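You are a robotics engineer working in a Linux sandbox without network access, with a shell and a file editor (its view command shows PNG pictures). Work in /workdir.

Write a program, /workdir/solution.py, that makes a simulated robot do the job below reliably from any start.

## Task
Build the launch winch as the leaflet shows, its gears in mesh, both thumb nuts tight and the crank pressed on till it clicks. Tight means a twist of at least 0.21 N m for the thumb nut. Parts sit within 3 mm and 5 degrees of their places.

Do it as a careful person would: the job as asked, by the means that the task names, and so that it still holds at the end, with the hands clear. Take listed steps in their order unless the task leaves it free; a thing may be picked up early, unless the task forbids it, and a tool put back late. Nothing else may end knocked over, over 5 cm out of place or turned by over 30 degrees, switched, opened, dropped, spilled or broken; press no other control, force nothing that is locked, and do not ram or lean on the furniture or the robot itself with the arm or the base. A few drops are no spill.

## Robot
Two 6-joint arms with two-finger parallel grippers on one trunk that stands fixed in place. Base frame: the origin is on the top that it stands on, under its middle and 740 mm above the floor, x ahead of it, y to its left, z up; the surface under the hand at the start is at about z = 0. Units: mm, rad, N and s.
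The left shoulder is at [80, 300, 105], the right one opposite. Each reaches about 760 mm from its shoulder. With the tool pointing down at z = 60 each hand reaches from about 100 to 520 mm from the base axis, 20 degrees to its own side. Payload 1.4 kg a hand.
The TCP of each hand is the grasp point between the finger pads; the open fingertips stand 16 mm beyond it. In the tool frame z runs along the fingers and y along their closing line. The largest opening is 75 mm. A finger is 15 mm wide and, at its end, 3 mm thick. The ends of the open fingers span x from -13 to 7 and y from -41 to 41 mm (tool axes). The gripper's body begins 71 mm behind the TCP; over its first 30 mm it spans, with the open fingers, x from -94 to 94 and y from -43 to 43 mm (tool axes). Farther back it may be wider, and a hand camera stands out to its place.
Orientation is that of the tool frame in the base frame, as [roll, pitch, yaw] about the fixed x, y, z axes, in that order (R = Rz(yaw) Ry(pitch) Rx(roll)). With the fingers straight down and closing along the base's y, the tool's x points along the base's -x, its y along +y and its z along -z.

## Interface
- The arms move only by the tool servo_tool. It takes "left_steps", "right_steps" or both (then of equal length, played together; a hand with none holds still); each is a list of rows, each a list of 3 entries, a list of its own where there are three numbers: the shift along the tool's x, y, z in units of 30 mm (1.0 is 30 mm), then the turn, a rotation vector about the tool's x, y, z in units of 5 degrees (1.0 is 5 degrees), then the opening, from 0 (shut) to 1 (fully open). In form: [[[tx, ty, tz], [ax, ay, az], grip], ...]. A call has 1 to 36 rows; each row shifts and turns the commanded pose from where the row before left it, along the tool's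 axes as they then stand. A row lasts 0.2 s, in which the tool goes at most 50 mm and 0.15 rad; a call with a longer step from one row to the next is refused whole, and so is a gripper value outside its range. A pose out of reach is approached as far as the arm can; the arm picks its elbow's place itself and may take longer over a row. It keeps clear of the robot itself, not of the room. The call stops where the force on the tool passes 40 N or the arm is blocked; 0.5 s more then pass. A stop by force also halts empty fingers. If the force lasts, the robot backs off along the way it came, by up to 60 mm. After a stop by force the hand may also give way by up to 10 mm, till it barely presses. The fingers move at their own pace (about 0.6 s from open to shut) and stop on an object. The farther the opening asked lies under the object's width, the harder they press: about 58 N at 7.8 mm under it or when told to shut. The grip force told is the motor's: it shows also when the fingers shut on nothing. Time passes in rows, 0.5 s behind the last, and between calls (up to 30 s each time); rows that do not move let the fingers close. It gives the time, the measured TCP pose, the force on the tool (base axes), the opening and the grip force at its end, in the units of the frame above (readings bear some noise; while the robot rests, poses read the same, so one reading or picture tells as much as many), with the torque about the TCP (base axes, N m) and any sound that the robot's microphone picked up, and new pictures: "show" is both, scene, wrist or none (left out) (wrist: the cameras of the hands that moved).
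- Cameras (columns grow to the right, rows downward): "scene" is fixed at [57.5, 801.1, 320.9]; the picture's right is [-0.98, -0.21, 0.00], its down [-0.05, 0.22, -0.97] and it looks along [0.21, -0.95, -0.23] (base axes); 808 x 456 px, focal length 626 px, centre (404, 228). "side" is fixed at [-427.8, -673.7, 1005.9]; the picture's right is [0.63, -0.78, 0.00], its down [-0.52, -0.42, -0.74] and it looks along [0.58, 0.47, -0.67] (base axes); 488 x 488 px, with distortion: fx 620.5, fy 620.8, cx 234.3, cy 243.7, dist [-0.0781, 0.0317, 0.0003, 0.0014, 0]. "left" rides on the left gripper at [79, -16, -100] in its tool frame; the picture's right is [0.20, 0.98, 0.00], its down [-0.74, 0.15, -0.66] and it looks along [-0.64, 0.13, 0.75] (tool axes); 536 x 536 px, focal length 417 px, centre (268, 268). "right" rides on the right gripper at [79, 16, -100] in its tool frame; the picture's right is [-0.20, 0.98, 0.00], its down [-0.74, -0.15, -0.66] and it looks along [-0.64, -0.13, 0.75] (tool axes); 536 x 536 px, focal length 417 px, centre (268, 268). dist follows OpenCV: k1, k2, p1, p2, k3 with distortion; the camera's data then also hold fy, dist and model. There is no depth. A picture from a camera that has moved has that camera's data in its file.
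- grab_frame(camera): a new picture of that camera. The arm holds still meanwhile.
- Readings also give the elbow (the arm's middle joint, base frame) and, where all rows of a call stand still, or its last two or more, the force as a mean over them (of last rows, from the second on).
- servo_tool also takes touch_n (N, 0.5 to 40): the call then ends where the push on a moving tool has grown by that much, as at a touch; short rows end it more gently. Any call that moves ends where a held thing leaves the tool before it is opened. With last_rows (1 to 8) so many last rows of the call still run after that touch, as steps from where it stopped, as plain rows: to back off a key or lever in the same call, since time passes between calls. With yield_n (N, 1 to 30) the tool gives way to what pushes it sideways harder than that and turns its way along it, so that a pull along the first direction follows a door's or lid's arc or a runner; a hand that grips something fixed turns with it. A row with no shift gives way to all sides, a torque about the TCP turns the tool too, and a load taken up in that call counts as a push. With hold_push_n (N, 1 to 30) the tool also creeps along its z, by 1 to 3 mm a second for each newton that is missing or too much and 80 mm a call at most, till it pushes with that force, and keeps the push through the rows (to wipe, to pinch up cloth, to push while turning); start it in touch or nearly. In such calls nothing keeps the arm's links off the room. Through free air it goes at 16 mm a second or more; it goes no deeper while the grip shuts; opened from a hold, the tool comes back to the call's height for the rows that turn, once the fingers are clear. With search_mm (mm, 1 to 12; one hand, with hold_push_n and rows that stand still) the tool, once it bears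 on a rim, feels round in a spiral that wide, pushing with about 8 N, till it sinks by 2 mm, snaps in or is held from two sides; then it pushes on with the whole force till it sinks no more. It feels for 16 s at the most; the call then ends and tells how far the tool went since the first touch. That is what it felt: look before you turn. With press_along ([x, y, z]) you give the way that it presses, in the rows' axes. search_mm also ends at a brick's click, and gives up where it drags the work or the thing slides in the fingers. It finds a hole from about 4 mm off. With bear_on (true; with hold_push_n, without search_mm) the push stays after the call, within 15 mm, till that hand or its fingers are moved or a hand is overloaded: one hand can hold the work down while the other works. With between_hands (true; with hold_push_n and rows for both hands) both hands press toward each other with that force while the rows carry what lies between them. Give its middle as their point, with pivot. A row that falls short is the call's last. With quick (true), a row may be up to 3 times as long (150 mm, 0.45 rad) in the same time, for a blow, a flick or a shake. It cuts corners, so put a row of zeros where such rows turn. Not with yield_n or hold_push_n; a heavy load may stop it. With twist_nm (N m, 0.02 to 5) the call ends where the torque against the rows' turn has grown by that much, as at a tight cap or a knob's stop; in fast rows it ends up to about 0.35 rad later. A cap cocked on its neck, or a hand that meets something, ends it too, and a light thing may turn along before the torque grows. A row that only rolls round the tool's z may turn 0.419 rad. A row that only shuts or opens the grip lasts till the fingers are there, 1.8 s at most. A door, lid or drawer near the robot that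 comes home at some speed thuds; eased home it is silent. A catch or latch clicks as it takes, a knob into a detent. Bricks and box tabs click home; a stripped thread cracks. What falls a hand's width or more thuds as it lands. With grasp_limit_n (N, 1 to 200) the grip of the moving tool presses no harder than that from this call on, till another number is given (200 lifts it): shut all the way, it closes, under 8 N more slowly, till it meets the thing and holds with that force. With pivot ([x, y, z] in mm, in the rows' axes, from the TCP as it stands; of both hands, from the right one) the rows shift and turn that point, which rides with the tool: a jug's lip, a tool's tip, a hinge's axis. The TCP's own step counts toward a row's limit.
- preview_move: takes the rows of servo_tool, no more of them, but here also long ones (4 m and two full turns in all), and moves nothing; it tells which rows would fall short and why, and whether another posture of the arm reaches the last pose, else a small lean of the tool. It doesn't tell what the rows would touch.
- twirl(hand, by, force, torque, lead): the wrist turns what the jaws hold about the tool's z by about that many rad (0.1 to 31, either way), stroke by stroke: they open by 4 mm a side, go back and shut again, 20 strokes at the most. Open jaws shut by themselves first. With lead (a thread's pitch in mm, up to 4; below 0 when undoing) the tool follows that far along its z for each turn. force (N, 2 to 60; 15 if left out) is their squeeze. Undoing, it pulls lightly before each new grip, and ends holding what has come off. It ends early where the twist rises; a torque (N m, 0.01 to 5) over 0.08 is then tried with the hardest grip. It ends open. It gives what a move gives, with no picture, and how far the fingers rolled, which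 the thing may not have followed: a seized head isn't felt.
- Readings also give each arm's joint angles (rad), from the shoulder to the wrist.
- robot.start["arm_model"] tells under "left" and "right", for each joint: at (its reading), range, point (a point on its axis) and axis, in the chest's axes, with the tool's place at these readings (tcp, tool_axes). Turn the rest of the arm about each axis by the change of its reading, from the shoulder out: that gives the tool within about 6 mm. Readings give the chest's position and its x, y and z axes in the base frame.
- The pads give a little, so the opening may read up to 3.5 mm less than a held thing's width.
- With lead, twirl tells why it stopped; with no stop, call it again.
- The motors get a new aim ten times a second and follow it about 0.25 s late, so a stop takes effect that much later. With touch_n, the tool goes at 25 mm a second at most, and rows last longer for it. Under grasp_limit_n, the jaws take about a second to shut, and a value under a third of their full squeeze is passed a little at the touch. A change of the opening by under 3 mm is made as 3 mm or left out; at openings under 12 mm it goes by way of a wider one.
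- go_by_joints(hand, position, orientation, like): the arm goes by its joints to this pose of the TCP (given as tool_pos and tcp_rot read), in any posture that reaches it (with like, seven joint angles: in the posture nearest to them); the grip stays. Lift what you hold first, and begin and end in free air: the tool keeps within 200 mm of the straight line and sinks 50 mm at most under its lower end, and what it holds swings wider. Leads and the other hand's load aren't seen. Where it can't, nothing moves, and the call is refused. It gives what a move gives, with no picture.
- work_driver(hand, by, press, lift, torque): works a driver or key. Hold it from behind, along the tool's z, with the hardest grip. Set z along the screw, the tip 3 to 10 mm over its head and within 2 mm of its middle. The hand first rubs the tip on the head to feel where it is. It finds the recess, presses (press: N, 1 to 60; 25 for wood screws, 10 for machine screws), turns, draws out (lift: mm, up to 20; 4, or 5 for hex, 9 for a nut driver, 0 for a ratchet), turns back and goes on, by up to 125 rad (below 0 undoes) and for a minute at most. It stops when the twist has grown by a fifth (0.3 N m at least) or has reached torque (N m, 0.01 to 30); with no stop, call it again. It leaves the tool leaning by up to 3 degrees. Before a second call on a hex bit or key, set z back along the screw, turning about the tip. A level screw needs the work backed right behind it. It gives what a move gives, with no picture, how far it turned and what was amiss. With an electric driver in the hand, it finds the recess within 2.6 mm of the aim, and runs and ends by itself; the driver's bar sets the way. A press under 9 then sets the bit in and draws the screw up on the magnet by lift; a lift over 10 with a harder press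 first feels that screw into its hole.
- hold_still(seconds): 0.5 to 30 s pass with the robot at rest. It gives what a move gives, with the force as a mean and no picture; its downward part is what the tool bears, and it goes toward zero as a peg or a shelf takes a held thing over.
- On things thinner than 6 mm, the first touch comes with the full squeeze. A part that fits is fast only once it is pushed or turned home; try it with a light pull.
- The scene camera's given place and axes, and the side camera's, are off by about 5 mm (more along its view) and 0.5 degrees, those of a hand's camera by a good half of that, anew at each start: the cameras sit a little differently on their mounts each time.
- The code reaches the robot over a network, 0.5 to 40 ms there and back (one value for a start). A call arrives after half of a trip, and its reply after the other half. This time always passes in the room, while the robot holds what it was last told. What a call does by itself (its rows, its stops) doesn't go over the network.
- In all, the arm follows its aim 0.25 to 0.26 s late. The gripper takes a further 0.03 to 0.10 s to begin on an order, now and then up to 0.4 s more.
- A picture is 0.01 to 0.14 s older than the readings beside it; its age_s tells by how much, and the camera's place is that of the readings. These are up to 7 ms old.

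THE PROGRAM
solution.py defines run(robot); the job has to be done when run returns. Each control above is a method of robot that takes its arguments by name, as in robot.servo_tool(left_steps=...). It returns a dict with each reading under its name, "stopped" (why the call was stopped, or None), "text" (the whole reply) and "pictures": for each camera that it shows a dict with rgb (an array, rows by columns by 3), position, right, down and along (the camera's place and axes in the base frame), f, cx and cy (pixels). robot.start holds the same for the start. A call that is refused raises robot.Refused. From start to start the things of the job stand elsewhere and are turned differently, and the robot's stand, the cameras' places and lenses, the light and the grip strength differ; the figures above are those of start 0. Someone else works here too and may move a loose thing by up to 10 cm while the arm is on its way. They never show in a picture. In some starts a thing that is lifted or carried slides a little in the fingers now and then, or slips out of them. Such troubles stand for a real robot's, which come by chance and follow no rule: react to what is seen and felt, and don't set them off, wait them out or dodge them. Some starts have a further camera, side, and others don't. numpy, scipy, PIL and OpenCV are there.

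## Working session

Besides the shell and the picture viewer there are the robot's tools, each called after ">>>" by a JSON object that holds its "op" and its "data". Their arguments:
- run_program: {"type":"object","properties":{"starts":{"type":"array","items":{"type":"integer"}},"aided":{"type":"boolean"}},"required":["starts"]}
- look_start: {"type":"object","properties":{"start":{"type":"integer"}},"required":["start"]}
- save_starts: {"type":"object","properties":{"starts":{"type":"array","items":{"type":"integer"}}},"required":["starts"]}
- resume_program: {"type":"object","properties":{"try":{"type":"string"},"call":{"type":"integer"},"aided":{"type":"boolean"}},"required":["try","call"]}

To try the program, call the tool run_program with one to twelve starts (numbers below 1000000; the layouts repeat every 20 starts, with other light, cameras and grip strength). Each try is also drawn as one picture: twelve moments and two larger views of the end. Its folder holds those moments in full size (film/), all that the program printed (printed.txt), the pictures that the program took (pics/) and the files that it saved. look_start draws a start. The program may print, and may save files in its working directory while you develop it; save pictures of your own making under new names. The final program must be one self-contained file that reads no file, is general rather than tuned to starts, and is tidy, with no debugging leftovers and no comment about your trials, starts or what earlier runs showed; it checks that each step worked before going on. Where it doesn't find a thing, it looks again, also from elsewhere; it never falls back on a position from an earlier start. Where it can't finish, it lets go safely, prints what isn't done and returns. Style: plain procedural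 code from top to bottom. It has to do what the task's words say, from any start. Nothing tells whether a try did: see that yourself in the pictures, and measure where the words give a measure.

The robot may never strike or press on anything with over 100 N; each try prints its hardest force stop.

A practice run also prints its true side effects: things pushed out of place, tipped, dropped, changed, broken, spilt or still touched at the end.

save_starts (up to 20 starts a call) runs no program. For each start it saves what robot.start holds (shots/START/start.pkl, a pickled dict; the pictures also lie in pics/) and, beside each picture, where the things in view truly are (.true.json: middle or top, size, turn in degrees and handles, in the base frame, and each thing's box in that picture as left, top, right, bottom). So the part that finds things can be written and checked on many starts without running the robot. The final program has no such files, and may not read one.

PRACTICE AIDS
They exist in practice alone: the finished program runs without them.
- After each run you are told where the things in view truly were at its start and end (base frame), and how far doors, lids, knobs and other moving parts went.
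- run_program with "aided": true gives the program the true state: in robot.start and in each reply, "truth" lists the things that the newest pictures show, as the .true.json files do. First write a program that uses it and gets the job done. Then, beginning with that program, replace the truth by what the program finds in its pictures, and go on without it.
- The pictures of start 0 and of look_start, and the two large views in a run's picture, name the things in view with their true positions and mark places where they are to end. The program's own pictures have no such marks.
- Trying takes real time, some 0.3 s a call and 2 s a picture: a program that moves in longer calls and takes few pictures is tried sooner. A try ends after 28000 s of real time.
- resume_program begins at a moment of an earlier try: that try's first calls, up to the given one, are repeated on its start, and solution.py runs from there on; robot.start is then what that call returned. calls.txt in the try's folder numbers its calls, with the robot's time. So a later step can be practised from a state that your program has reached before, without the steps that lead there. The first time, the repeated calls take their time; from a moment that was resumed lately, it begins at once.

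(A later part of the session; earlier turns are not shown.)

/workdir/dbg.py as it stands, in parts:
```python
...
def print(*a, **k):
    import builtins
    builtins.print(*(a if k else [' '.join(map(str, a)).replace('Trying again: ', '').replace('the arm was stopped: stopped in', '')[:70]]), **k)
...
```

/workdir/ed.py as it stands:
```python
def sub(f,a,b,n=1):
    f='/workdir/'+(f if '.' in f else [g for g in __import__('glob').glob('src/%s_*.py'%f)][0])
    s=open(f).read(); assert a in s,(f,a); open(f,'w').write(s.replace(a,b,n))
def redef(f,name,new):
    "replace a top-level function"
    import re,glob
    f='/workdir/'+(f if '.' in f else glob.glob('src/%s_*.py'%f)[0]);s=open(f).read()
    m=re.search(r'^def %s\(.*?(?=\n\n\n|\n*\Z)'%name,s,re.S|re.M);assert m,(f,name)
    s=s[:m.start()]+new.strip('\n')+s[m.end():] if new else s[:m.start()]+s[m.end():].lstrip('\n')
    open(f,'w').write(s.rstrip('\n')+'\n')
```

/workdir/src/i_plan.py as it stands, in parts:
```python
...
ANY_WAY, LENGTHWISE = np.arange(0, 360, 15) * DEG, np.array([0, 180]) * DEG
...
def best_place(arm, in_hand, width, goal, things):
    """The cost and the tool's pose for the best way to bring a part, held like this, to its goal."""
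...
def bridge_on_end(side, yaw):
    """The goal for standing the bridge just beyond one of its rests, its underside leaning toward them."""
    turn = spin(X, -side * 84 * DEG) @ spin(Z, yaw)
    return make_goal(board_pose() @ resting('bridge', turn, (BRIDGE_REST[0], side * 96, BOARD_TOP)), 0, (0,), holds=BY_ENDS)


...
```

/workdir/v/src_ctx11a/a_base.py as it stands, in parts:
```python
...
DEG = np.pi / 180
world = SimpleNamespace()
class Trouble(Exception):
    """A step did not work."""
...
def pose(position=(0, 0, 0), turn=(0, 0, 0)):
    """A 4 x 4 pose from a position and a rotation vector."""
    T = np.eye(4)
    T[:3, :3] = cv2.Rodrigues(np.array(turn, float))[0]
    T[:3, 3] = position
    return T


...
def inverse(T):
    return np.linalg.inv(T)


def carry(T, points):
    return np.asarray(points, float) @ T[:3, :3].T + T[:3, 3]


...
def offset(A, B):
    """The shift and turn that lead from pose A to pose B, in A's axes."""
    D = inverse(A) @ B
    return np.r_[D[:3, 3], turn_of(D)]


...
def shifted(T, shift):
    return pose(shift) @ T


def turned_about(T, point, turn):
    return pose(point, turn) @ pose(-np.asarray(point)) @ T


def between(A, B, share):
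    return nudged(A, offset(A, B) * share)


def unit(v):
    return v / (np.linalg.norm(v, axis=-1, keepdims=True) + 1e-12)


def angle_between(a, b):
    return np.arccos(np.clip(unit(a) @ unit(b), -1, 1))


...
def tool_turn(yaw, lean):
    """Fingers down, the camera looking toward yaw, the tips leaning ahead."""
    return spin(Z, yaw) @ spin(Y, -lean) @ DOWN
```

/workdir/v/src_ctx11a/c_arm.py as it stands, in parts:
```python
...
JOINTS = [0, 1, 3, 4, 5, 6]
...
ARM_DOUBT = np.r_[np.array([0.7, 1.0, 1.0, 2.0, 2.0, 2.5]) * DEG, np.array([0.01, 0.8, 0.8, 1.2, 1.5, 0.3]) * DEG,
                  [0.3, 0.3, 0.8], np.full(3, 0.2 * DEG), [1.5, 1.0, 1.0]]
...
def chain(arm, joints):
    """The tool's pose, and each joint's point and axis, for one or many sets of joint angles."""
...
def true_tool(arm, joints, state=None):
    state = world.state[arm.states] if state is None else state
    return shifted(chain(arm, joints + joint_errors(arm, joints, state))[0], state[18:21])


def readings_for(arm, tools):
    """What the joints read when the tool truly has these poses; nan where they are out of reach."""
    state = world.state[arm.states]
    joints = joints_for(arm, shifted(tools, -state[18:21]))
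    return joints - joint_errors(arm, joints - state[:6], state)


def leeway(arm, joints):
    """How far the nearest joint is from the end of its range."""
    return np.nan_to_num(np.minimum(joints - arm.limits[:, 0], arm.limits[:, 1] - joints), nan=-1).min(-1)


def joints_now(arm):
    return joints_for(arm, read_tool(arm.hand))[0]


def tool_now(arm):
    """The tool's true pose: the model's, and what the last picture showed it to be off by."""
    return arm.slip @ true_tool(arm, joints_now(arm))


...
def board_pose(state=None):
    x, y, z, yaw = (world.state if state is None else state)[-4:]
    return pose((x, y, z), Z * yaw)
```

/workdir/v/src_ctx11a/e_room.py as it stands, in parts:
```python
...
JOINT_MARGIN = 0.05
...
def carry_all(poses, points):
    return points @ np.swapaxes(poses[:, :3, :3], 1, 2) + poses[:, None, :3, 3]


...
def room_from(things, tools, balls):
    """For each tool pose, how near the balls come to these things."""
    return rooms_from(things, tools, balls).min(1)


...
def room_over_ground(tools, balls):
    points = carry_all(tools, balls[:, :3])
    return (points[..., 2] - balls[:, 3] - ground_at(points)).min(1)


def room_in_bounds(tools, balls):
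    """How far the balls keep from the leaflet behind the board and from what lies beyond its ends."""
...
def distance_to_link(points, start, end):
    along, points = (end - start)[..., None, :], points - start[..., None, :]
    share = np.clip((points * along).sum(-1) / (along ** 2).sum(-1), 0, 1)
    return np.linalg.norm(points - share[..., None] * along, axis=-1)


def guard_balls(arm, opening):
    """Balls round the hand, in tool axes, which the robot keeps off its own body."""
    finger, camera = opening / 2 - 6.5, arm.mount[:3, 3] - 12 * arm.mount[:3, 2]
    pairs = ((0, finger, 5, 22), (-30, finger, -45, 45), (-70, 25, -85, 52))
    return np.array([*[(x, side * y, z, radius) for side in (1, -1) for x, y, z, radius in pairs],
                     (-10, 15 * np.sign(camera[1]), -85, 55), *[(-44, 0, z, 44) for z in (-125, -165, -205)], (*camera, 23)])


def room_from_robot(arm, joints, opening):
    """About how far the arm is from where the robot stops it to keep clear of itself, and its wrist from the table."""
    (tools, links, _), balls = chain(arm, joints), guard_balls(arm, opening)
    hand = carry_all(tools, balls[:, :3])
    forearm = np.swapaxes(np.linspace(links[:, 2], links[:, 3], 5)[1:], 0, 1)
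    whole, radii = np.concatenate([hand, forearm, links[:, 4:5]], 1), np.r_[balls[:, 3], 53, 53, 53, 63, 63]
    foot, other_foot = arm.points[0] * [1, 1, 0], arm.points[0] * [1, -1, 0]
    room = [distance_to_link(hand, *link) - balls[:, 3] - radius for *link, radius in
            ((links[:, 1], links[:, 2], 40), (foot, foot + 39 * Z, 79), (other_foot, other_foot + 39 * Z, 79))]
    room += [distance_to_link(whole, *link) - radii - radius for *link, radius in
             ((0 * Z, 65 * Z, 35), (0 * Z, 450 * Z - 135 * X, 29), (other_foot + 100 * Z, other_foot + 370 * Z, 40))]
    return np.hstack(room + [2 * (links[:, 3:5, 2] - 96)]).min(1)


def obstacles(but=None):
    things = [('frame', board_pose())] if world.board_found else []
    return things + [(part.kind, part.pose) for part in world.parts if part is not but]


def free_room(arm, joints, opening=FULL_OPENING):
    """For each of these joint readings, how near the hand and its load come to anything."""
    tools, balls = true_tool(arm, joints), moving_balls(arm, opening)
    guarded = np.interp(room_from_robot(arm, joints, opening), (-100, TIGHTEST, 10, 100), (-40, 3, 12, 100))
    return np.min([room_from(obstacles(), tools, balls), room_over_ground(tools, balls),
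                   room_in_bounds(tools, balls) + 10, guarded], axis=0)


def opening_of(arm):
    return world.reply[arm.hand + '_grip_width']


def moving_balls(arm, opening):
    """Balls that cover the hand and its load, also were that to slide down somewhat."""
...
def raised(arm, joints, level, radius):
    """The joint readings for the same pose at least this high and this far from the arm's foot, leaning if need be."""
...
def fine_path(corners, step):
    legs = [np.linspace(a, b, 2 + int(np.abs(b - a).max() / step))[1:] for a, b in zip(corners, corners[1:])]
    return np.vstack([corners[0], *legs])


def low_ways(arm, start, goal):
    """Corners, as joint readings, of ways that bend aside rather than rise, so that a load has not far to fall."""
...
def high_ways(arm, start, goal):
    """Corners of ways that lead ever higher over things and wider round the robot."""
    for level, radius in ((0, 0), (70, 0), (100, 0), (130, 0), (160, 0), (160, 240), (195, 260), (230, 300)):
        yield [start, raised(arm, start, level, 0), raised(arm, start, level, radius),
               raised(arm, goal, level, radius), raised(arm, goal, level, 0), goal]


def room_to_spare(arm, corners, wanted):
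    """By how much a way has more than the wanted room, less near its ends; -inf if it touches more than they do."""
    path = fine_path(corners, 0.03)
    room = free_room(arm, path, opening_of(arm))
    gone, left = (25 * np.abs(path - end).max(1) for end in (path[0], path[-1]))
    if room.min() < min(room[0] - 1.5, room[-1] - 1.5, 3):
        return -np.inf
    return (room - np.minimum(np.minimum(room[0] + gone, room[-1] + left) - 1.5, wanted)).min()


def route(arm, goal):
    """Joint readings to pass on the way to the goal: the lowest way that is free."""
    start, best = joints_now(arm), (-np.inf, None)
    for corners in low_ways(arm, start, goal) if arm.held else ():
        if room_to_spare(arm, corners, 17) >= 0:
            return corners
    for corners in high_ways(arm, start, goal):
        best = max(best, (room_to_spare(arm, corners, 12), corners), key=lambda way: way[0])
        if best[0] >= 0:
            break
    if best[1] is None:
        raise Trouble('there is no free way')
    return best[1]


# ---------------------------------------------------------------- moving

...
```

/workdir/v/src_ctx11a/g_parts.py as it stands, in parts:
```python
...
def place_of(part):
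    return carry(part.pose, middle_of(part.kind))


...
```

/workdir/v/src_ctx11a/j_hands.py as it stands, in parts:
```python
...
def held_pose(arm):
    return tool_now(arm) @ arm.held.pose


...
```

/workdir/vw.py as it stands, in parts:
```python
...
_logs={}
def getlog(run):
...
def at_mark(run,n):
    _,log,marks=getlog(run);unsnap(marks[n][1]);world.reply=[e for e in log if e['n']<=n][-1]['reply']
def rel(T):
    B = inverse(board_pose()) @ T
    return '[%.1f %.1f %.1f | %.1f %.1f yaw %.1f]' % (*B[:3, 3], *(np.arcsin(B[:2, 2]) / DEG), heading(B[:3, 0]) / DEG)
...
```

View /workdir/v/a.png

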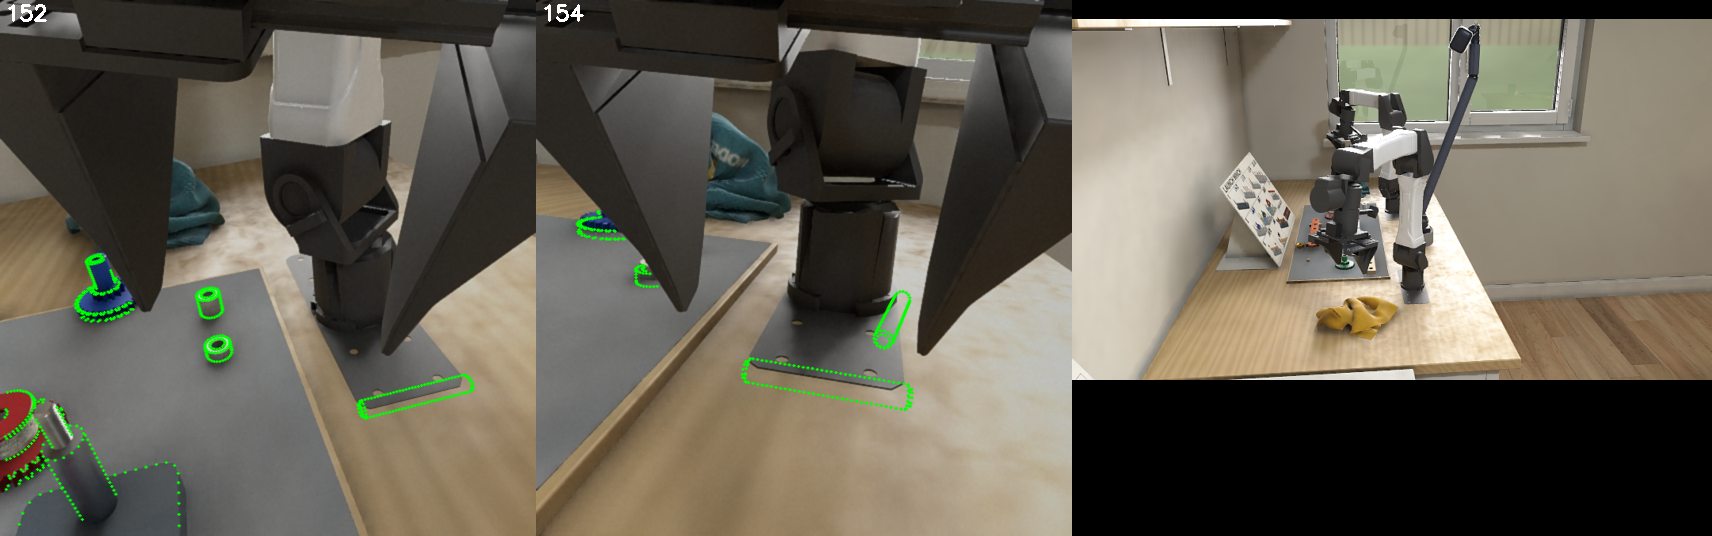

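```bash
cd /workdir && cat > t61.py <<'E'
from vw import *
run='027_start110'
_,log,marks=getlog(run)
for e in log:
    if 156<=e['n']<=160:
        r=e['reply']; print(e['n'],{k:(len(v) if 'steps' in k else v) for k,v in e['args'].items()},np.round(r['right_tool_pos']),np.round(r['right_joint angles'],2),np.round(r['right_contact_force']),r['clock'],r['stopped'] and r['text'][:400])
for n in (158,159,160):
    at_mark(run,n); arm=world.arms['right']; j=joints_now(arm)
    print(n,j,arm.low if hasattr(arm,'low') else '',rel(tool_now(arm)),'free',free_room(arm,j[None]),'robot',room_from_robot(arm,j[None],75),leeway(arm,j))
    print(np.round(chain(arm,j)[1]))
E
export OMP_NUM_THREADS=1; python3 t61.py; sed -n 20,64p src/c_arm.py
```

```text
156 {'right_steps': 2, 'show': 'none'} [ 233. -498.  188.] [-0.89 -0.07  0.    1.63  1.33  1.52  0.  ] [-0.  1. -0.] 371.0 None
157 {'right_steps': 36, 'show': 'none'} [   8. -204.  124.] [ 2.76 -0.34  0.    2.24  1.49  1.99 -0.06] [ 0. -0.  1.] 378.0 None
158 {'right_steps': 6, 'show': 'none'} [   7. -207.  113.] [ 2.73 -0.27  0.    2.26  1.47  1.94 -0.11] [ 1.  0. -0.] 379.1 clock: 379.1
left_tool_pos: [228.4, 503.2, 180.9]
left_tcp_rot: [-3.116, 0.26, -2.285]
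left_contact_force: [-0.2, 0.1, 0.0]
left_wrist_torque: [0.01, 0.0, 0.02]
left_grip_width: 74.6
left_grasp_force: 0.1
left_joint angles: [-0.895, -0.079, 0.0, 1.665, 1.299, 1.534, -0.037]
left_elbow: [58.9, 298.9, 368.1]
right_tool_pos: [7.0, -206.7, 113.0]
right_tcp_rot: [-2.808, -0.355, -0.304]
right_contact_f
159 {'right_steps': 6, 'show': 'none'} [  11. -207.  108.] [ 2.7  -0.21  0.    2.26  1.47  1.92 -0.12] [-0.  1. -1.] 409.3 clock: 409.3
left_tool_pos: [228.3, 503.3, 180.9]
left_tcp_rot: [-3.116, 0.26, -2.285]
left_contact_force: [0.3, 0.1, 1.3]
left_wrist_torque: [0.03, 0.01, -0.03]
left_grip_width: 74.6
left_grasp_force: 0.0
left_joint angles: [-0.895, -0.079, 0.0, 1.665, 1.299, 1.534, -0.037]
left_elbow: [58.9, 298.9, 368.1]
right_tool_pos: [10.6, -207.4, 107.6]
right_tcp_rot: [-2.836, -0.419, -0.321]
right_contact
160 {'right_steps': 2, 'show': 'none'} [  11. -207.  108.] [ 2.7  -0.21  0.    2.26  1.47  1.92 -0.12] [ 0.  1. -0.] 410.8 None
158 [ 2.73 -0.27  2.26  1.47  1.94 -0.11]  [-210.5 -142.9 115.8 | 26.2 14.1 yaw -16.4] free [4.97] robot [-8.74] 0.0638619693351743
[[  60. -300.   64.]
 [  42. -292.  105.]
 [ 106. -320.  360.]
 [-122. -221.  315.]
 [-135. -215.  233.]
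 [ -86. -222.  214.]]
159 [ 2.7  -0.21  2.26  1.47  1.92 -0.12]  [-207.2 -143.6 110.7 | 29.6 11.2 yaw -17.4] free [4.76] robot [-9.31] 0.06459464969155859
[[  60. -300.   64.]
 [  42. -291.  105.]
 [  92. -315.  363.]
 [-129. -210.  303.]
 [-138. -206.  220.]
 [ -88. -216.  204.]]
160 [ 2.7  -0.21  2.26  1.47  1.92 -0.12]  [-207.0 -143.6 110.7 | 29.6 11.2 yaw -17.4] free [4.74] robot [-9.35] 0.06455892677038055
[[  60. -300.   64.]
 [  42. -291.  105.]
 [  92. -315.  363.]
 [-129. -210.  303.]
 [-137. -206.  220.]
 [ -88. -216.  204.]]
def make_arm(start, hand):
    """The arm's chain, from the model that the robot gives."""
    model = start['arm_model'][hand]
    chest = axes_pose(start['chest axes'], start['chest position'])
    arm = SimpleNamespace(hand=hand, at=np.array(model['at'])[JOINTS], limits=np.array(model['range'])[JOINTS],
                          points=carry(chest, np.array(model['point'])[JOINTS]),
                          axes=unit(np.array(model['axis'])[JOINTS] @ chest[:3, :3].T),
                          tool=chest @ axes_pose(model['tool_axes'], model['tcp']), held=None, grip=1.0,
                          parked=False, grey=None, slip=np.eye(4), failures=[])
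    arm.screws = [np.vstack([np.c_[np.cross(np.eye(3), axis), np.cross(point, axis)], np.zeros(4)])
                  for point, axis in zip(arm.points, arm.axes)]
    base, shoulder, elbow, wrist, cross, roll = arm.points
    centre = cross + arm.axes[4] * ((roll - cross) @ arm.axes[4])
    arm.centre = carry(inverse(arm.tool), centre)
    arm.shoulder = np.array([np.linalg.norm((shoulder - base)[:2]), shoulder[2]])
    arm.lengths = np.linalg.norm([elbow - shoulder, wrist - elbow, centre - wrist], axis=1)
    arm.signs = np.sign(np.sum(arm.axes * [Z, Y, Y, Y, X, Z], axis=1))
    arm.zero = arm.at - arm.signs * link_angles(arm, arm.tool[None])[0]
    picture = start['pictures'][hand]
    camera = axes_pose([picture['right'], picture['down'], picture['along']], picture['position'])
    arm.mount = inverse(read_tool(hand, start)) @ camera
    arm.states = slice(HANDS.index(hand) * ARM_STATES, (HANDS.index(hand) + 1) * ARM_STATES)
    return arm


def link_angles(arm, tools):
    """The angles between the links for these tool poses; nan where they are out of reach."""
    centre = tools[:, :3, :3] @ arm.centre + tools[:, :3, 3] - arm.points[0] * [1, 1, 0]
    swing = np.arctan2(centre[:, 1], centre[:, 0])
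    R = Rotation.from_rotvec(-swing[:, None] * Z).as_matrix() @ tools[:, :3, :3] @ DOWN[:3, :3]
    pitch, tip = np.arctan2(R[:, 0, 2], R[:, 2, 2]), -np.arcsin(np.clip(R[:, 1, 2], -1, 1))
    roll = np.arctan2(R[:, 1, 0], R[:, 1, 1])
    upper, fore, hand = arm.lengths
    out = np.hypot(centre[:, 0], centre[:, 1]) + hand * np.sin(pitch) - arm.shoulder[0]
    up = centre[:, 2] + hand * np.cos(pitch) - arm.shoulder[1]
    cosine = (out ** 2 + up ** 2 - upper ** 2 - fore ** 2) / (2 * upper * fore)
    bend = np.arccos(np.where(np.abs(cosine) < 1, cosine, np.nan))
    lift = np.arctan2(out, up) - np.arctan2(fore * np.sin(bend), upper + fore * np.cos(bend))
    return np.c_[swing, lift, bend, pitch - lift - bend, tip, roll]


def joints_for(arm, tools):
    return arm.zero + arm.signs * link_angles(arm, np.reshape(tools, (-1, 4, 4)))
```

```bash
cd /workdir && cat > t62.py <<'E'
from vw import *
import vw
def terms(arm,joints,opening):
    (tools, links, _), balls = chain(arm, joints), guard_balls(arm, opening)
    hand = carry_all(tools, balls[:, :3])
    return distance_to_link(hand, links[:, 1], links[:, 2]) - balls[:, 3] - 40
run='027_start110'
_,log,marks=getlog(run)
for n in (158,159):
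    at_mark(run,n); arm=world.arms['right']; j=joints_now(arm)
    print(terms(arm,j[None],40))
    print([e['reply']['text'][-700:] for e in log if e['n']==n][0][-500:] if n==158 else '')
for run in sorted(os.listdir('runs')):
    if run[:3] not in ('027','023','021','020','019'): continue
    vw._logs.clear()
    _,log,marks=getlog(run); at_mark(run,min(marks))
    out=[]
    for h,arm in world.arms.items():
        J=np.array([np.array(e['reply'][h+'_joint angles'])[JOINTS] for e in log])
        t=terms(arm,J,40)
        out.append('%s sw %.2f..%.2f cam %.0f other %.0f(%d) all %.0f'%(h[0],J[:,0].min(),J[:,0].max(),t[:,-1].min(),t[:,:-1].min(),t[:,:-1].min(0).argmin(),room_from_robot(arm,J,40).min()))
    print(run,*out)
E
export OMP_NUM_THREADS=1; python3 t62.py
```

```text
[[ 19.58  28.84  66.69  41.79  45.29  88.1   19.68  82.19 102.16 123.27  -8.74]]
width: 40.0
right_grasp_force: 0.0
right_joint angles: [2.73, -0.269, 0.0, 2.255, 1.471, 1.939, -0.108]
right_elbow: [106.0, -320.0, 359.9]
right joints allow a turn about the tool's z of: [0.0, -0.698]
chest position: [-0.1, -0.0, 105.1]
chest axes: [[1.0, 0.0, 0.0], [0.0, 1.0, 0.0], [0.0, 0.0, 1.0]]
stops so far: 1, the hardest at 55 N
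stopped in row 3 (right hand): the force on the tool passed its limit at 55 N (the readings are from after the stop); the commanded pose is now the measured one
[[ 16.84  26.43  64.68  39.11  42.86  85.95  17.97  80.69 101.03 122.41  -9.31]]

019_start41 r sw -0.93..1.62 cam 70 other 133(5) all 46 l sw -0.90..1.51 cam 74 other 134(2) all 43
019_start44 r sw -0.91..1.73 cam 33 other 28(6) all 2 l sw -0.90..1.58 cam 1 other 55(6) all 1
019_start46 r sw -0.92..1.52 cam 64 other 135(6) all 36 l sw -1.21..1.48 cam 8 other 25(6) all 8
019_start47 r sw -0.94..1.58 cam 13 other 27(6) all 13 l sw -0.88..1.67 cam 72 other 139(6) all 22
019_start50 r sw -0.93..1.60 cam 32 other 9(6) all 5 l sw -0.89..1.81 cam 25 other 35(4) all 19
019_start51 r sw -0.87..2.97 cam 32 other 34(5) all 16 l sw -0.93..1.55 cam 21 other 37(6) all 21
019_start56 r sw -0.93..1.76 cam 52 other 36(5) all 4 l sw -0.89..1.50 cam 12 other 68(6) all 12
019_start59 r sw -0.87..1.53 cam 75 other 124(6) all 44 l sw -0.88..1.42 cam 83 other 144(6) all 52
020_start0 r sw -0.90..1.46 cam 69 other 136(5) all 36 l sw -0.90..1.27 cam 72 other 94(2) all 62
020_start6 r sw -0.89..1.37 cam 76 other 138(6) all 47 l sw -0.88..1.29 cam 49 other 38(5) all 32
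021_start61 r sw -0.94..1.64 cam 55 other 47(2) all 18 l sw -0.91..1.65 cam 75 other 134(2) all 32
021_start64 r sw -0.93..1.66 cam 71 other 25(6) all 17 l sw -0.92..1.63 cam 41 other 68(6) all 27
021_start66 r sw -0.92..1.60 cam 57 other 70(9) all 16 l sw -1.27..1.66 cam 18 other 66(1) all 5
021_start70 r sw -0.93..1.62 cam 32 other 9(6) all 4 l sw -0.91..1.90 cam 11 other 48(6) all 11
023_start72 r sw -0.91..1.24 cam 73 other 68(2) all 57 l sw -0.89..1.47 cam 17 other 26(6) all 17
023_start73 r sw -0.90..1.59 cam 52 other 76(6) all 18 l sw -0.90..1.32 cam 61 other 127(6) all 61
023_start77 r sw -1.20..1.58 cam 8 other 31(5) all 8 l sw -0.89..1.65 cam 76 other 131(9) all 32
023_start78 r sw -0.92..1.36 cam 34 other 66(6) all 4 l sw -0.91..1.46 cam 15 other 61(6) all 15
023_start86 r sw -0.91..1.51 cam 62 other 124(6) all 31 l sw -1.30..1.39 cam 17 other 22(6) all 16
023_start87 r sw -1.35..1.23 cam 20 other 39(5) all 8 l sw -0.87..1.37 cam 75 other 139(6) all 20
027_start106 r sw -0.91..1.45 cam 55 other 99(5) all 22 l sw -1.33..1.33 cam 14 other 42(1) all -2
027_start107 r sw -1.36..1.22 cam 27 other 23(6) all 13 l sw -0.87..1.36 cam 73 other 139(6) all 46
027_start110 r sw -0.91..2.76 cam -10 other 17(0) all -10 l sw -0.90..1.59 cam 29 other 41(6) all 16
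027_start111 r sw -0.87..1.53 cam 23 other 78(5) all 23 l sw -0.91..1.42 cam 17 other 37(6) all 17
027_start92 r sw -0.91..1.44 cam 44 other 68(2) all 44 l sw -0.89..1.51 cam 13 other 17(6) all 2
027_start93 r sw -1.22..1.98 cam 43 other 34(2) all 14 l sw -0.89..1.71 cam 64 other 129(6) all -12
027_start98 r sw -0.91..1.32 cam 36 other 66(6) all 9 l sw -0.91..1.49 cam 21 other 61(6) all 21
027_start99 r sw -0.93..1.65 cam 12 other 5(6) all -2 l sw -0.92..1.61 cam 75 other 133(2) all 25
```

```bash
cd /workdir && python3 - <<'E'
from ed import *
sub('e','(links[:, 1], links[:, 2], 40)','(links[:, 1], links[:, 2], 52)')
sub('c','''    arm.screws = [''','''    arm.limits[0] = np.clip(arm.limits[0], -WIDEST_SWING, WIDEST_SWING)
    arm.screws = [''')
E
sed -n 1,10p src/c_arm.py
cat > t63.py <<'E'
from vw import *
run='027_start111'
_,log,marks=getlog(run)
for n in (715,742,782):
    at_mark(run,n); arm=[a for a in world.arms.values() if a.held][0]
    print(n,arm.hand,rel(held_pose(arm)),[(p.kind,np.round(carry(inverse(board_pose()),place_of(p)))) for p in world.parts if not p.fixed])
    for side in (1,-1):
      for yaw in LENGTHWISE:
        goal=bridge_on_end(side,yaw)
        cost,tool=best_place(arm,arm.held.pose,26,goal,obstacles())
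        if not np.isfinite(cost): continue
        g=readings_for(arm,shifted(tool,24*Z))[0]; s=joints_now(arm); print(s,g)
        for c in high_ways(arm,s,g):
            path=fine_path(c,0.03); tools=true_tool(arm,path); balls=moving_balls(arm,26)
            T=np.array([room_from(obstacles(),tools,balls),room_over_ground(tools,balls),room_in_bounds(tools,balls)+10,room_from_robot(arm,path,26)])
            print(np.round(true_tool(arm,np.array(c))[:,2,3]),T.min(1),T.argmin(1),len(path))
E
export OMP_NUM_THREADS=1; python3 t63.py
```

```text
# ---------------------------------------------------------------- the arms

JOINTS = [0, 1, 3, 4, 5, 6]
SAG = np.array([0, -0.5, 0.2, -1.5, -3.0, 0]) * DEG
ARM_DOUBT = np.r_[np.array([0.7, 1.0, 1.0, 2.0, 2.0, 2.5]) * DEG, np.array([0.01, 0.8, 0.8, 1.2, 1.5, 0.3]) * DEG,
                  [0.3, 0.3, 0.8], np.full(3, 0.2 * DEG), [1.5, 1.0, 1.0]]
JOINT_NOISE = np.array([0.06, 0.05, 0.05, 0.07, 0.1, 0.12]) * DEG
ARM_STATES = len(ARM_DOUBT)


715 right [74.1 -12.6 61.1 | -0.4 3.4 yaw -179.5] [('crank', array([ 99., 167.,  20.])), ('nut', array([ -39., -296.,   16.]))]
[0.35 0.16 1.94 0.92 1.37 1.83] [ 0.55  0.2   1.82 -0.43  0.56 -0.17]
[ 64.  64.  64. 245. 245. 245.] [ -8.8    4.93  84.59 160.42] [56 60 71  1] 72
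[ 64.  70.  70. 245. 245. 245.] [ -8.73   5.8   84.59 159.88] [56 60 71  1] 72
[ 64. 100. 100. 245. 245. 245.] [ -6.46   9.56  84.59 157.48] [56 65 75  5] 76
[ 64. 130. 130. 245. 245. 245.] [ -6.12  12.79  84.59 154.69] [60 70 79  9] 80
[ 64. 160. 160. 245. 245. 245.] [ -5.02  15.47  84.59 150.42] [64 75 83 13] 84
[ 64. 160. 160. 245. 245. 245.] [ -5.02  15.47  84.59 150.42] [64 75 83 13] 84
[ 64. 195. 195. 245. 245. 245.] [ -3.21  18.14  84.59 141.73] [67 81 88 18] 89
[ 64. 230. 230. 245. 245. 245.] [ -1.9   20.75  84.59 138.16] [72 85 91 21] 92
742 left [123.0 0.8 59.0 | 0.0 0.8 yaw -179.8] [('crank', array([ 98., 165.,  21.])), ('nut', array([ -39., -296.,   16.])), ('nut', array([70., 59., 16.]))]
[0.24 0.4  1.75 0.9  1.08 1.86] [ 0.6   0.42  1.19  0.62  0.68 -0.5 ]
[ 64.  64.  64. 249. 249. 249.] [ -8.81  -1.48  71.93 170.96] [58 66 13 50] 84
[ 64.  70.  70. 249. 249. 249.] [ -8.84  -0.22  75.02 170.04] [61 66 13 50] 84
[ 64. 100. 100. 249. 249. 249.] [ -8.82   5.26  78.61 165.48] [67 72  0 53] 88
[ 64. 130. 130. 249. 249. 249.] [ -7.91   9.99  78.61 160.66] [63 78  0 57] 92
[ 64. 160. 160. 249. 249. 249.] [ -8.12  13.99  78.61 155.42] [74 83  0 60] 96
[ 64. 160. 160. 249. 249. 249.] [ -8.12  13.99  78.61 155.42] [74 83  0 60] 96
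[ 64. 195. 195. 249. 249. 249.] [ -6.68  17.79  78.61 148.52] [74 91  0 65] 101
[ 64. 230. 230. 249. 249. 249.] [ -8.45  21.06  78.61 145.75] [82 93  0 66] 102
782 right [120.3 -0.8 66.7 | -0.3 1.3 yaw 179.4] [('crank', array([ 98., 165.,  21.])), ('nut', array([ -39., -296.,   16.])), ('nut', array([70., 60., 15.]))]
[0.17 0.32 1.93 0.72 0.96 1.69] [ 0.64  0.39  1.11  0.75  0.79 -0.67]
[ 63.  62.  62. 251. 251. 251.] [ -8.84  -4.06  65.03 169.  ] [61 65 13 46] 84
[ 63.  70.  70. 251. 251. 251.] [ -8.84  -2.37  68.91 167.74] [60 65 13 46] 84
[ 63. 100. 100. 251. 251. 251.] [ -8.7    3.71  72.8  162.69] [66 71  0 50] 88
[ 63. 130. 130. 251. 251. 251.] [ -6.93   8.65  72.8  157.58] [74 78  0 54] 92
[ 63. 160. 160. 251. 251. 251.] [ -7.02  12.53  72.8  152.25] [69 84  0 58] 96
[ 63. 160. 160. 251. 251. 251.] [ -7.02  12.53  72.8  152.25] [69 84  0 58] 96
[ 63. 195. 195. 251. 251. 251.] [ -6.05  16.18  72.8  145.39] [75 90  0 62] 101
[ 63. 230. 230. 251. 251. 251.] [ -6.9  19.   72.8 137.5] [80 96  0 66] 105
```

```bash
cd /workdir && python3 - <<'E'
from ed import *
sub('c','ARM_STATES = len(ARM_DOUBT)','ARM_STATES = len(ARM_DOUBT)\nWIDEST_SWING = 2.2')
sub('e','''def room_to_spare(''','''def odd_ways(arm, start, goal):
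    """Corners of ways on which the tool goes straight while it turns, and of ways that first lead out of a tight spot."""
    for level in (160, 230):
        ends = true_tool(arm, np.array([raised(arm, each, level, 0) for each in (start, goal)]))
        corners = readings_for(arm, np.array([between(*ends, share) for share in np.linspace(0, 1, 7)]))
        if leeway(arm, corners).min() > 0:
            yield [start, *corners, goal]
    steps = world.chance.normal(0, 0.2, (200, 6))
    steps = steps[leeway(arm, start + steps) > 0]
    rooms = np.array([free_room(arm, start + share * steps, opening_of(arm)) for share in (0, 0.2, 0.5, 1)])
    step = steps[(rooms.sum(0) + 20 * rooms.min(0)).argmax()]
    for corners in high_ways(arm, start + step, goal):
        yield [start, *corners]


def room_to_spare(''')
redef('e','route','''
def route(arm, goal):
    """Joint readings to pass on the way to the goal: the lowest way that is free."""
    start, best = joints_now(arm), (-np.inf, None)
    for corners in low_ways(arm, start, goal) if arm.held else ():
        if room_to_spare(arm, corners, 17) >= 0:
            return corners
    for ways, enough in ((high_ways, -4), (odd_ways, -1000)):
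        for corners in ways(arm, start, goal):
            best = max(best, (room_to_spare(arm, corners, 12), corners), key=lambda way: way[0])
            if best[0] >= 0:
                break
        if best[0] > enough:
            return best[1]
    raise Trouble('there is no free way')
''')
E
cat > t63.py <<'E'
from vw import *
import time
run='027_start111'
_,log,marks=getlog(run)
for n in (715,742,782):
    at_mark(run,n); arm=[a for a in world.arms.values() if a.held][0]
    for side in (1,-1):
      for yaw in LENGTHWISE:
        goal=bridge_on_end(side,yaw)
        cost,tool=best_place(arm,arm.held.pose,26,goal,obstacles())
        if not np.isfinite(cost): continue
        g=readings_for(arm,shifted(tool,24*Z))[0]; t=time.time()
        c=route(arm,g); print(np.round(true_tool(arm,np.array(c))[:,2,3]),room_to_spare(arm,c,12),time.time()-t)
run='027_start110'
at_mark(run,160); arm=world.arms['right'];swing=-50*DEG
g=readings_for(arm,pose(arm.points[0] * [1, 1, 0] + (250 * np.cos(swing), 250 * np.sin(swing), 185))@tool_turn(swing, 12 * DEG))[0]
c=route(arm,g); print(np.array(c),room_to_spare(arm,c,12))
E
export OMP_NUM_THREADS=1; python3 t63.py
```

```text
Traceback (most recent call last):
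  File "/workdir/t63.py", line 13, in <module>
    c=route(arm,g); print(np.round(true_tool(arm,np.array(c))[:,2,3]),room_to_spare(arm,c,12),time.time()-t)
  File "/workdir/src/e_room.py", line 203, in route
    raise Trouble('there is no free way')
dev.Trouble: there is no free way
```

```bash
cd /workdir && cat > t64.py <<'E'
from vw import *
run='027_start111'
_,log,marks=getlog(run)
for n in (715,742,782):
    at_mark(run,n); arm=[a for a in world.arms.values() if a.held][0]
    for side in (1,-1):
      for yaw in LENGTHWISE:
        goal=bridge_on_end(side,yaw)
        cost,tool=best_place(arm,arm.held.pose,26,goal,obstacles())
        if not np.isfinite(cost): continue
        g=readings_for(arm,shifted(tool,24*Z))[0]; s=joints_now(arm); print(n,rel(tool_now(arm)),rel(tool),np.linalg.norm(offset(tool_now(arm),tool)[3:])/DEG)
        for level in (160,230,260):
            ends = true_tool(arm, np.array([raised(arm, each, level, 0) for each in (s, g)]))
            c = readings_for(arm, np.array([between(*ends, share) for share in np.linspace(0, 1, 7)]))
            print(level,leeway(arm,c))
            if not leeway(arm,c).min()>0: continue
            c=[s,*c,g]
            path=fine_path(c,0.03); tools=true_tool(arm,path); balls=moving_balls(arm,26)
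            T=np.array([room_from(obstacles(),tools,balls),room_over_ground(tools,balls),room_in_bounds(tools,balls)+10,room_from_robot(arm,path,26)])
            print(np.round(true_tool(arm,np.array(c))[:,2,3]),T.min(1),T.argmin(1),len(path), T[:,0],T[:,-1])
E
export OMP_NUM_THREADS=1; python3 t64.py
```

```text
715 [74.8 -111.5 64.0 | -0.5 12.3 yaw 90.8] [123.2 73.7 221.8 | 0.0 87.1 yaw -83.1] 179.94156889437113
160 [ 0.23 -0.14 -0.46 -0.76 -0.93  0.16  0.52]
230 [0.03 0.42 0.82 1.11 1.02 0.82 0.52]
[ 64. 230. 233. 235. 238. 240. 243. 245. 245.] [ -2.18  23.56  84.59 138.11] [ 80 100 103  21] 104 [ 25.17  26.91 123.35 160.47] [ 20.81  23.95  84.59 210.74]
260 [0.14 0.51 0.82 1.1  1.03 0.78 0.52]
[ 64. 260. 260. 260. 260. 260. 260. 260. 245.] [  1.23  23.95  84.59 152.69] [ 75 101 101  19] 102 [ 25.17  26.91 123.35 160.47] [ 20.81  23.95  84.59 210.74]
742 [122.6 101.3 66.4 | 0.2 -27.4 yaw -89.9] [123.0 -76.3 224.9 | -0.1 -67.8 yaw 89.9] 179.8907386418641
160 [ 0.2  -0.28 -0.77 -0.83 -0.1   0.49  0.65]
230 [0.08 0.35 0.61 0.83 0.89 0.77 0.65]
[ 64. 230. 233. 236. 239. 243. 246. 249. 249.] [ -2.4   23.75  78.61 148.23] [67 98  0 19] 103 [ 18.33  27.86  78.61 175.16] [ 20.95  24.05  85.26 192.81]
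260 [0.06 0.34 0.6  0.81 0.86 0.75 0.65]
[ 64. 260. 260. 260. 260. 260. 260. 260. 249.] [  4.61  24.05  78.61 144.49] [ 73 106   0  21] 107 [ 18.33  27.86  78.61 175.16] [ 20.95  24.05  85.26 192.81]
782 [119.0 -104.3 66.1 | 0.1 35.9 yaw 89.4] [123.1 80.2 227.4 | 0.0 61.4 yaw -89.6] 179.3465055719562
160 [ 0.37 -0.18 -0.76 -0.76 -0.04  0.65  0.75]
230 [ 0.16 -0.18 -0.76 -0.76 -0.04  0.6   0.75]
260 [ 0.03 -0.18 -0.76 -0.76 -0.04  0.54  0.74]
```

```bash
cd /workdir && python3 - <<'E'
from ed import *
redef('e','odd_ways','''
def odd_ways(arm, start, goal):
    """Corners of ways on which the tool tilts and swings one after the other, and of ways that first lead out of a tight spot."""
    for level in (160, 230, 260):
        high = [raised(arm, each, level, 0) for each in (start, goal)]
        ends = true_tool(arm, np.array(high))
        for tool, other in (ends, ends[::-1]):
            up = tool[:3, :3] @ other[2, :3]
            middle = readings_for(arm, turned_about(tool, tool[:3, 3], unit(np.cross(up, Z)) * angle_between(up, Z)))[0]
            if leeway(arm, middle) > 0:
                yield [start, high[0], middle, high[1], goal]
    steps = world.chance.normal(0, 0.2, (200, 6))
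    steps = steps[leeway(arm, start + steps) > min(leeway(arm, start), 0)]
    rooms = np.array([free_room(arm, start + share * steps, opening_of(arm)) for share in (0, 0.2, 0.5, 1)])
    for corners in high_ways(arm, start + steps[(rooms.sum(0) + 20 * rooms.min(0)).argmax()], goal):
        yield [start, *corners]
''')
E
export OMP_NUM_THREADS=1; python3 t63.py
```

```text
Traceback (most recent call last):
  File "/workdir/t63.py", line 13, in <module>
    c=route(arm,g); print(np.round(true_tool(arm,np.array(c))[:,2,3]),room_to_spare(arm,c,12),time.time()-t)
  File "/workdir/src/e_room.py", line 205, in route
    raise Trouble('there is no free way')
dev.Trouble: there is no free way
```

```bash
cd /workdir && cat > t64.py <<'E'
from vw import *
run='027_start111'
_,log,marks=getlog(run)
for n in (715,742,782):
    at_mark(run,n); arm=[a for a in world.arms.values() if a.held][0]
    for side in (1,-1):
      for yaw in LENGTHWISE:
        goal=bridge_on_end(side,yaw)
        cost,tool=best_place(arm,arm.held.pose,26,goal,obstacles())
        if not np.isfinite(cost): continue
        g=readings_for(arm,shifted(tool,24*Z))[0]; s=joints_now(arm); print(n,s,g)
        for c in odd_ways(arm,s,g):
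            if len(c)!=5: continue
            path=fine_path(c,0.03); tools=true_tool(arm,path); balls=moving_balls(arm,26)
            T=np.array([room_from(obstacles(),tools,balls),room_over_ground(tools,balls),room_in_bounds(tools,balls)+10,room_from_robot(arm,path,26)])
            i=T[0].argmin()
            print(np.round(true_tool(arm,np.array(c))[:,2,3]),c[2],T.min(1),T.argmin(1),len(path),rel(tools[i]@arm.held.pose))
E
export OMP_NUM_THREADS=1; python3 t64.py
```

```text
715 [0.35 0.16 1.94 0.92 1.37 1.83] [ 0.55  0.2   1.82 -0.43  0.56 -0.17]
742 [0.24 0.4  1.75 0.9  1.08 1.86] [ 0.6   0.42  1.19  0.62  0.68 -0.5 ]
782 [0.17 0.32 1.93 0.72 0.96 1.69] [ 0.64  0.39  1.11  0.75  0.79 -0.67]
```

```bash
cd /workdir && python3 - <<'E'
from ed import *
redef('e','odd_ways','''
def odd_ways(arm, start, goal):
    """Corners of ways that first lead out of a tight spot, and of high ways with a chance bend."""
    steps = world.chance.normal(0, 0.2, (200, 6))
    steps = steps[leeway(arm, start + steps) > min(leeway(arm, start), 0)]
    rooms = np.array([free_room(arm, start + share * steps, opening_of(arm)) for share in (0, 0.2, 0.5, 1)])
    for corners in high_ways(arm, start + steps[(rooms.sum(0) + 20 * rooms.min(0)).argmax()], goal):
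        yield [start, *corners]
    high = [raised(arm, each, 200, 0) for each in (start, goal)]
    for bend in np.mean(high, axis=0) + world.chance.normal(0, 0.35, (150, 6)):
        if leeway(arm, bend) > JOINT_MARGIN and free_room(arm, bend[None], opening_of(arm))[0] > 25:
            yield [start, high[0], bend, high[1], goal]
''')
E
export OMP_NUM_THREADS=1; python3 t63.py
```

```text
[ 64. 200. 404. 245. 245.] 8.745411458088295 1.2675931453704834
[ 64. 200. 372. 249. 249.] 6.3296413952905155 1.3374710083007812
[ 63. 200. 365. 251. 251.] 8.69315753757574 1.4056649208068848
[[ 2.7  -0.21  2.26  1.47  1.92 -0.12]
 [ 2.7  -0.21  2.26  1.47  1.92 -0.12]
 [ 0.65 -0.73  1.33  1.33  2.01 -0.62]
 [-0.89 -0.06  1.55  1.4   1.53 -0.  ]
 [-0.89 -0.07  1.63  1.34  1.53 -0.  ]] 1.5
```

```bash
cd /workdir && python3 - <<'E'
from ed import *
sub('e','''    for bend in np.mean(high, axis=0) + world.chance.normal(0, 0.35, (150, 6)):
''','''    bends = np.mean(high, axis=0) + world.chance.normal(0, 0.35, (150, 6))
    for bend in bends[np.argsort(true_tool(arm, bends)[:, 2, 3])]:
''')
E
export OMP_NUM_THREADS=1; python3 t63.py; sed -n 1,135p src/d_vision.py
```

```text
[ 64. 200. 251. 245. 245.] 0.9236226676911308 2.263681650161743
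[ 64. 200. 250. 249. 249.] 1.2588701751073117 2.271312713623047
[ 63. 200. 250. 251. 251.] 0.03235495685808232 2.3220036029815674
[[ 2.7  -0.21  2.26  1.47  1.92 -0.12]
 [ 2.7  -0.21  2.26  1.47  1.92 -0.12]
 [ 1.   -0.6   1.51  1.38  2.05  0.25]
 [-0.89 -0.06  1.55  1.4   1.53 -0.  ]
 [-0.89 -0.07  1.63  1.34  1.53 -0.  ]] 0.5495822051663417
# ---------------------------------------------------------------- pictures

def project(view, camera, points):
    local = carry(inverse(camera), points)
    return local[..., :2] / np.maximum(local[..., 2:], 1.0) * view.focal + view.centre


def on_level(view, pixels, height):
    """Where the rays through these pixels meet a level plane."""
    local = (np.asarray(pixels) - view.centre) / view.focal
    rays, eye = local @ view.camera[:3, :2].T + view.camera[:3, 2], view.camera[:3, 3]
    return eye + rays * (height - eye[2]) / np.minimum(rays[..., 2:], -1e-3)


def fill(mask, pixels, value=1):
    cv2.fillPoly(mask, [np.round(np.clip(pixels, -4000, 4000) * 8).astype(np.int32)], value, shift=3)


def hull(pixels):
    return cv2.convexHull(np.float32(pixels))[:, 0]


def hand_mask(view, arm, opening):
    """Where the hand itself is in its camera's picture."""
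    mask = np.zeros(view.size, np.uint8)
    mount = camera_mount(arm)
    for side in (1, -1):
        for names in FINGER_PIECES:
            fill(mask, hull(project(view, mount, finger_corners(names, side, opening))))
    body = [SLIDER + (x, y, z) for x in (0, 15) for y in (-60, 60) for z in (0, -28)]
    fill(mask, hull(project(view, mount, body)))
    return cv2.dilate(mask, np.ones((7, 7), np.uint8)) > 0


def finger_depths(arm, opening):
    """For each pixel of the hand's camera, how far off the fingers are."""
    lens, back = arm.lens, inverse(camera_mount(arm))
    rays = np.dstack([(np.dstack(np.indices(lens.size)[::-1]) - lens.centre) / lens.focal, np.ones(lens.size)])
    depths = np.full(lens.size, 1000.0)
    for side in (1, -1):
        for names in FINGER_PIECES:
            enter, leave = 0, 1000
            for *normal, level in ConvexHull(carry(back, finger_corners(names, side, opening))).equations:
                rates = rays @ normal + 1e-12
                enter = np.maximum(enter, np.where(rates < 0, -level / rates, 0))
                leave = np.minimum(leave, np.where(rates > 0, -level / rates, 1000))
            depths = np.where(enter < leave, np.minimum(enter, depths), depths)
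    return cv2.erode(np.float32(depths), np.ones((5, 5)))


def make_view(arm, picture):
    """A picture, readied for measuring, with the camera's pose as the arm's model has it."""
    rgb = np.float32(picture['rgb'])
    world.pictures += 1
    view = SimpleNamespace(arm=arm, number=world.pictures, size=rgb.shape[:2], focal=picture['f'], joints=joints_now(arm),
                           centre=np.array([picture['cx'], picture['cy']]) - 0.5,
                           opening=world.reply[arm.hand + '_grip_width'], rgb=cv2.GaussianBlur(rgb, (0, 0), 0.8),
                           tones=cv2.GaussianBlur(np.sqrt(rgb + 4), (0, 0), 0.6), puzzles=[])
    place_view(view)
    return view


def place_view(view):
    view.camera = true_tool(view.arm, view.joints) @ camera_mount(view.arm)
    view.mask = hand_mask(view, view.arm, view.opening)


def sample(image, pixels):
    return cv2.remap(image, np.float32(pixels), None, cv2.INTER_LINEAR, borderMode=cv2.BORDER_REPLICATE)


def in_sight(view, pixels):
    spots = np.clip(np.round(pixels), 0, np.array(view.size[::-1]) - 1).astype(int)
    return (np.abs(pixels - view.centre) < view.centre - 4).all(-1) & ~view.mask[spots[..., 1], spots[..., 0]]


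def before_hand(view, camera, points):
    """Which points of a held part are in the picture and not behind the fingers."""
    pixels, depth = project(view, camera, points), carry(inverse(camera), points)[..., 2]
    spots = np.clip(np.round(pixels), 0, np.array(view.size[::-1]) - 1).astype(int)
    fingers = view.arm.held.fingers[spots[..., 1], spots[..., 0]]
    inside = (np.abs(pixels - view.centre) < view.centre - 4).all(-1)
    return in_sight(view, pixels) | inside & (depth > 10) & (depth < np.where(fingers < 1000, fingers - 1, 150))


def pixels_and_normals(view, camera, points, ways):
    pixels = project(view, camera, points)
    along = unit(project(view, camera, points + 0.1 * ways) - pixels)
    return pixels, along[:, ::-1] * [-1, 1]


def nearest_edges(view, pixels, normals, reach):
    """For each pixel, how far along its normal the likeliest edge lies, and how strong it is."""
    steps = np.arange(-reach - 1, reach + 1.01, 0.5)
    line = pixels[:, None] + steps[None, :, None] * normals[:, None]
    along = (normals[:, ::-1] * [1, -1])[:, None]
    profile = sum(sample(view.tones, line + k * along) for k in (-1, 0, 1)) / 3
    rise = profile[:, 2:] - profile[:, :-2]
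    slope = np.linalg.norm(rise, axis=2) if rise.ndim == 3 else np.maximum(rise, 0)
    steps = steps[2:-2]
    peaks = (slope[:, 1:-1] >= slope[:, :-2]) & (slope[:, 1:-1] > slope[:, 2:])
    merit = slope[:, 1:-1] * peaks * np.exp(-0.8 * (steps / reach) ** 2)
    best, rows = merit.argmax(1), np.arange(len(pixels))
    before, top, after = (slope[rows, best + k] for k in range(3))
    fine = np.clip(0.25 * (before - after) / np.minimum(before - 2 * top + after, -1e-6), -0.3, 0.3)
    return steps[best] + fine, top * peaks.any(1)


def edge_score(view, pixels, normals, shifts):
    """How well edges show at these pixels, for each shift of them all."""
    spots = pixels[None] + shifts[:, None]
    step = np.linalg.norm(sample(view.tones, spots + normals) - sample(view.tones, spots - normals), axis=2)
    return np.average(np.minimum(step, 1.5), axis=1, weights=rarity(normals) + 1e-9)


def grid(reach, step):
    steps = np.arange(-reach, reach + 1e-6, step)
    return np.stack(np.meshgrid(steps, steps), -1).reshape(-1, 2)


def best_shift(view, T, points, ways, reach, step):
    """Swings a pose round the camera to where its edges show best; gives the score and the pose, in camera axes."""
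    pixels, normals = pixels_and_normals(view, inverse(T), points, ways)
    shifts = grid(reach, step)
    scores = edge_score(view, pixels, normals, shifts)
    before, after = (np.r_[(pixels.mean(0) + shift - view.centre) / view.focal, 1] for shift in (0, shifts[scores.argmax()]))
    return scores.max(), pose(turn=np.cross(unit(before), unit(after))) @ T


def rarity(normals):
    """Weights that let the few edges across a long thing count as much as the many along it."""
    return ((normals @ np.linalg.inv(normals.T @ normals + 3 * np.eye(2))) * normals).sum(1)


def fit_edges(sights, start, doubt, reaches, centre=None):
```

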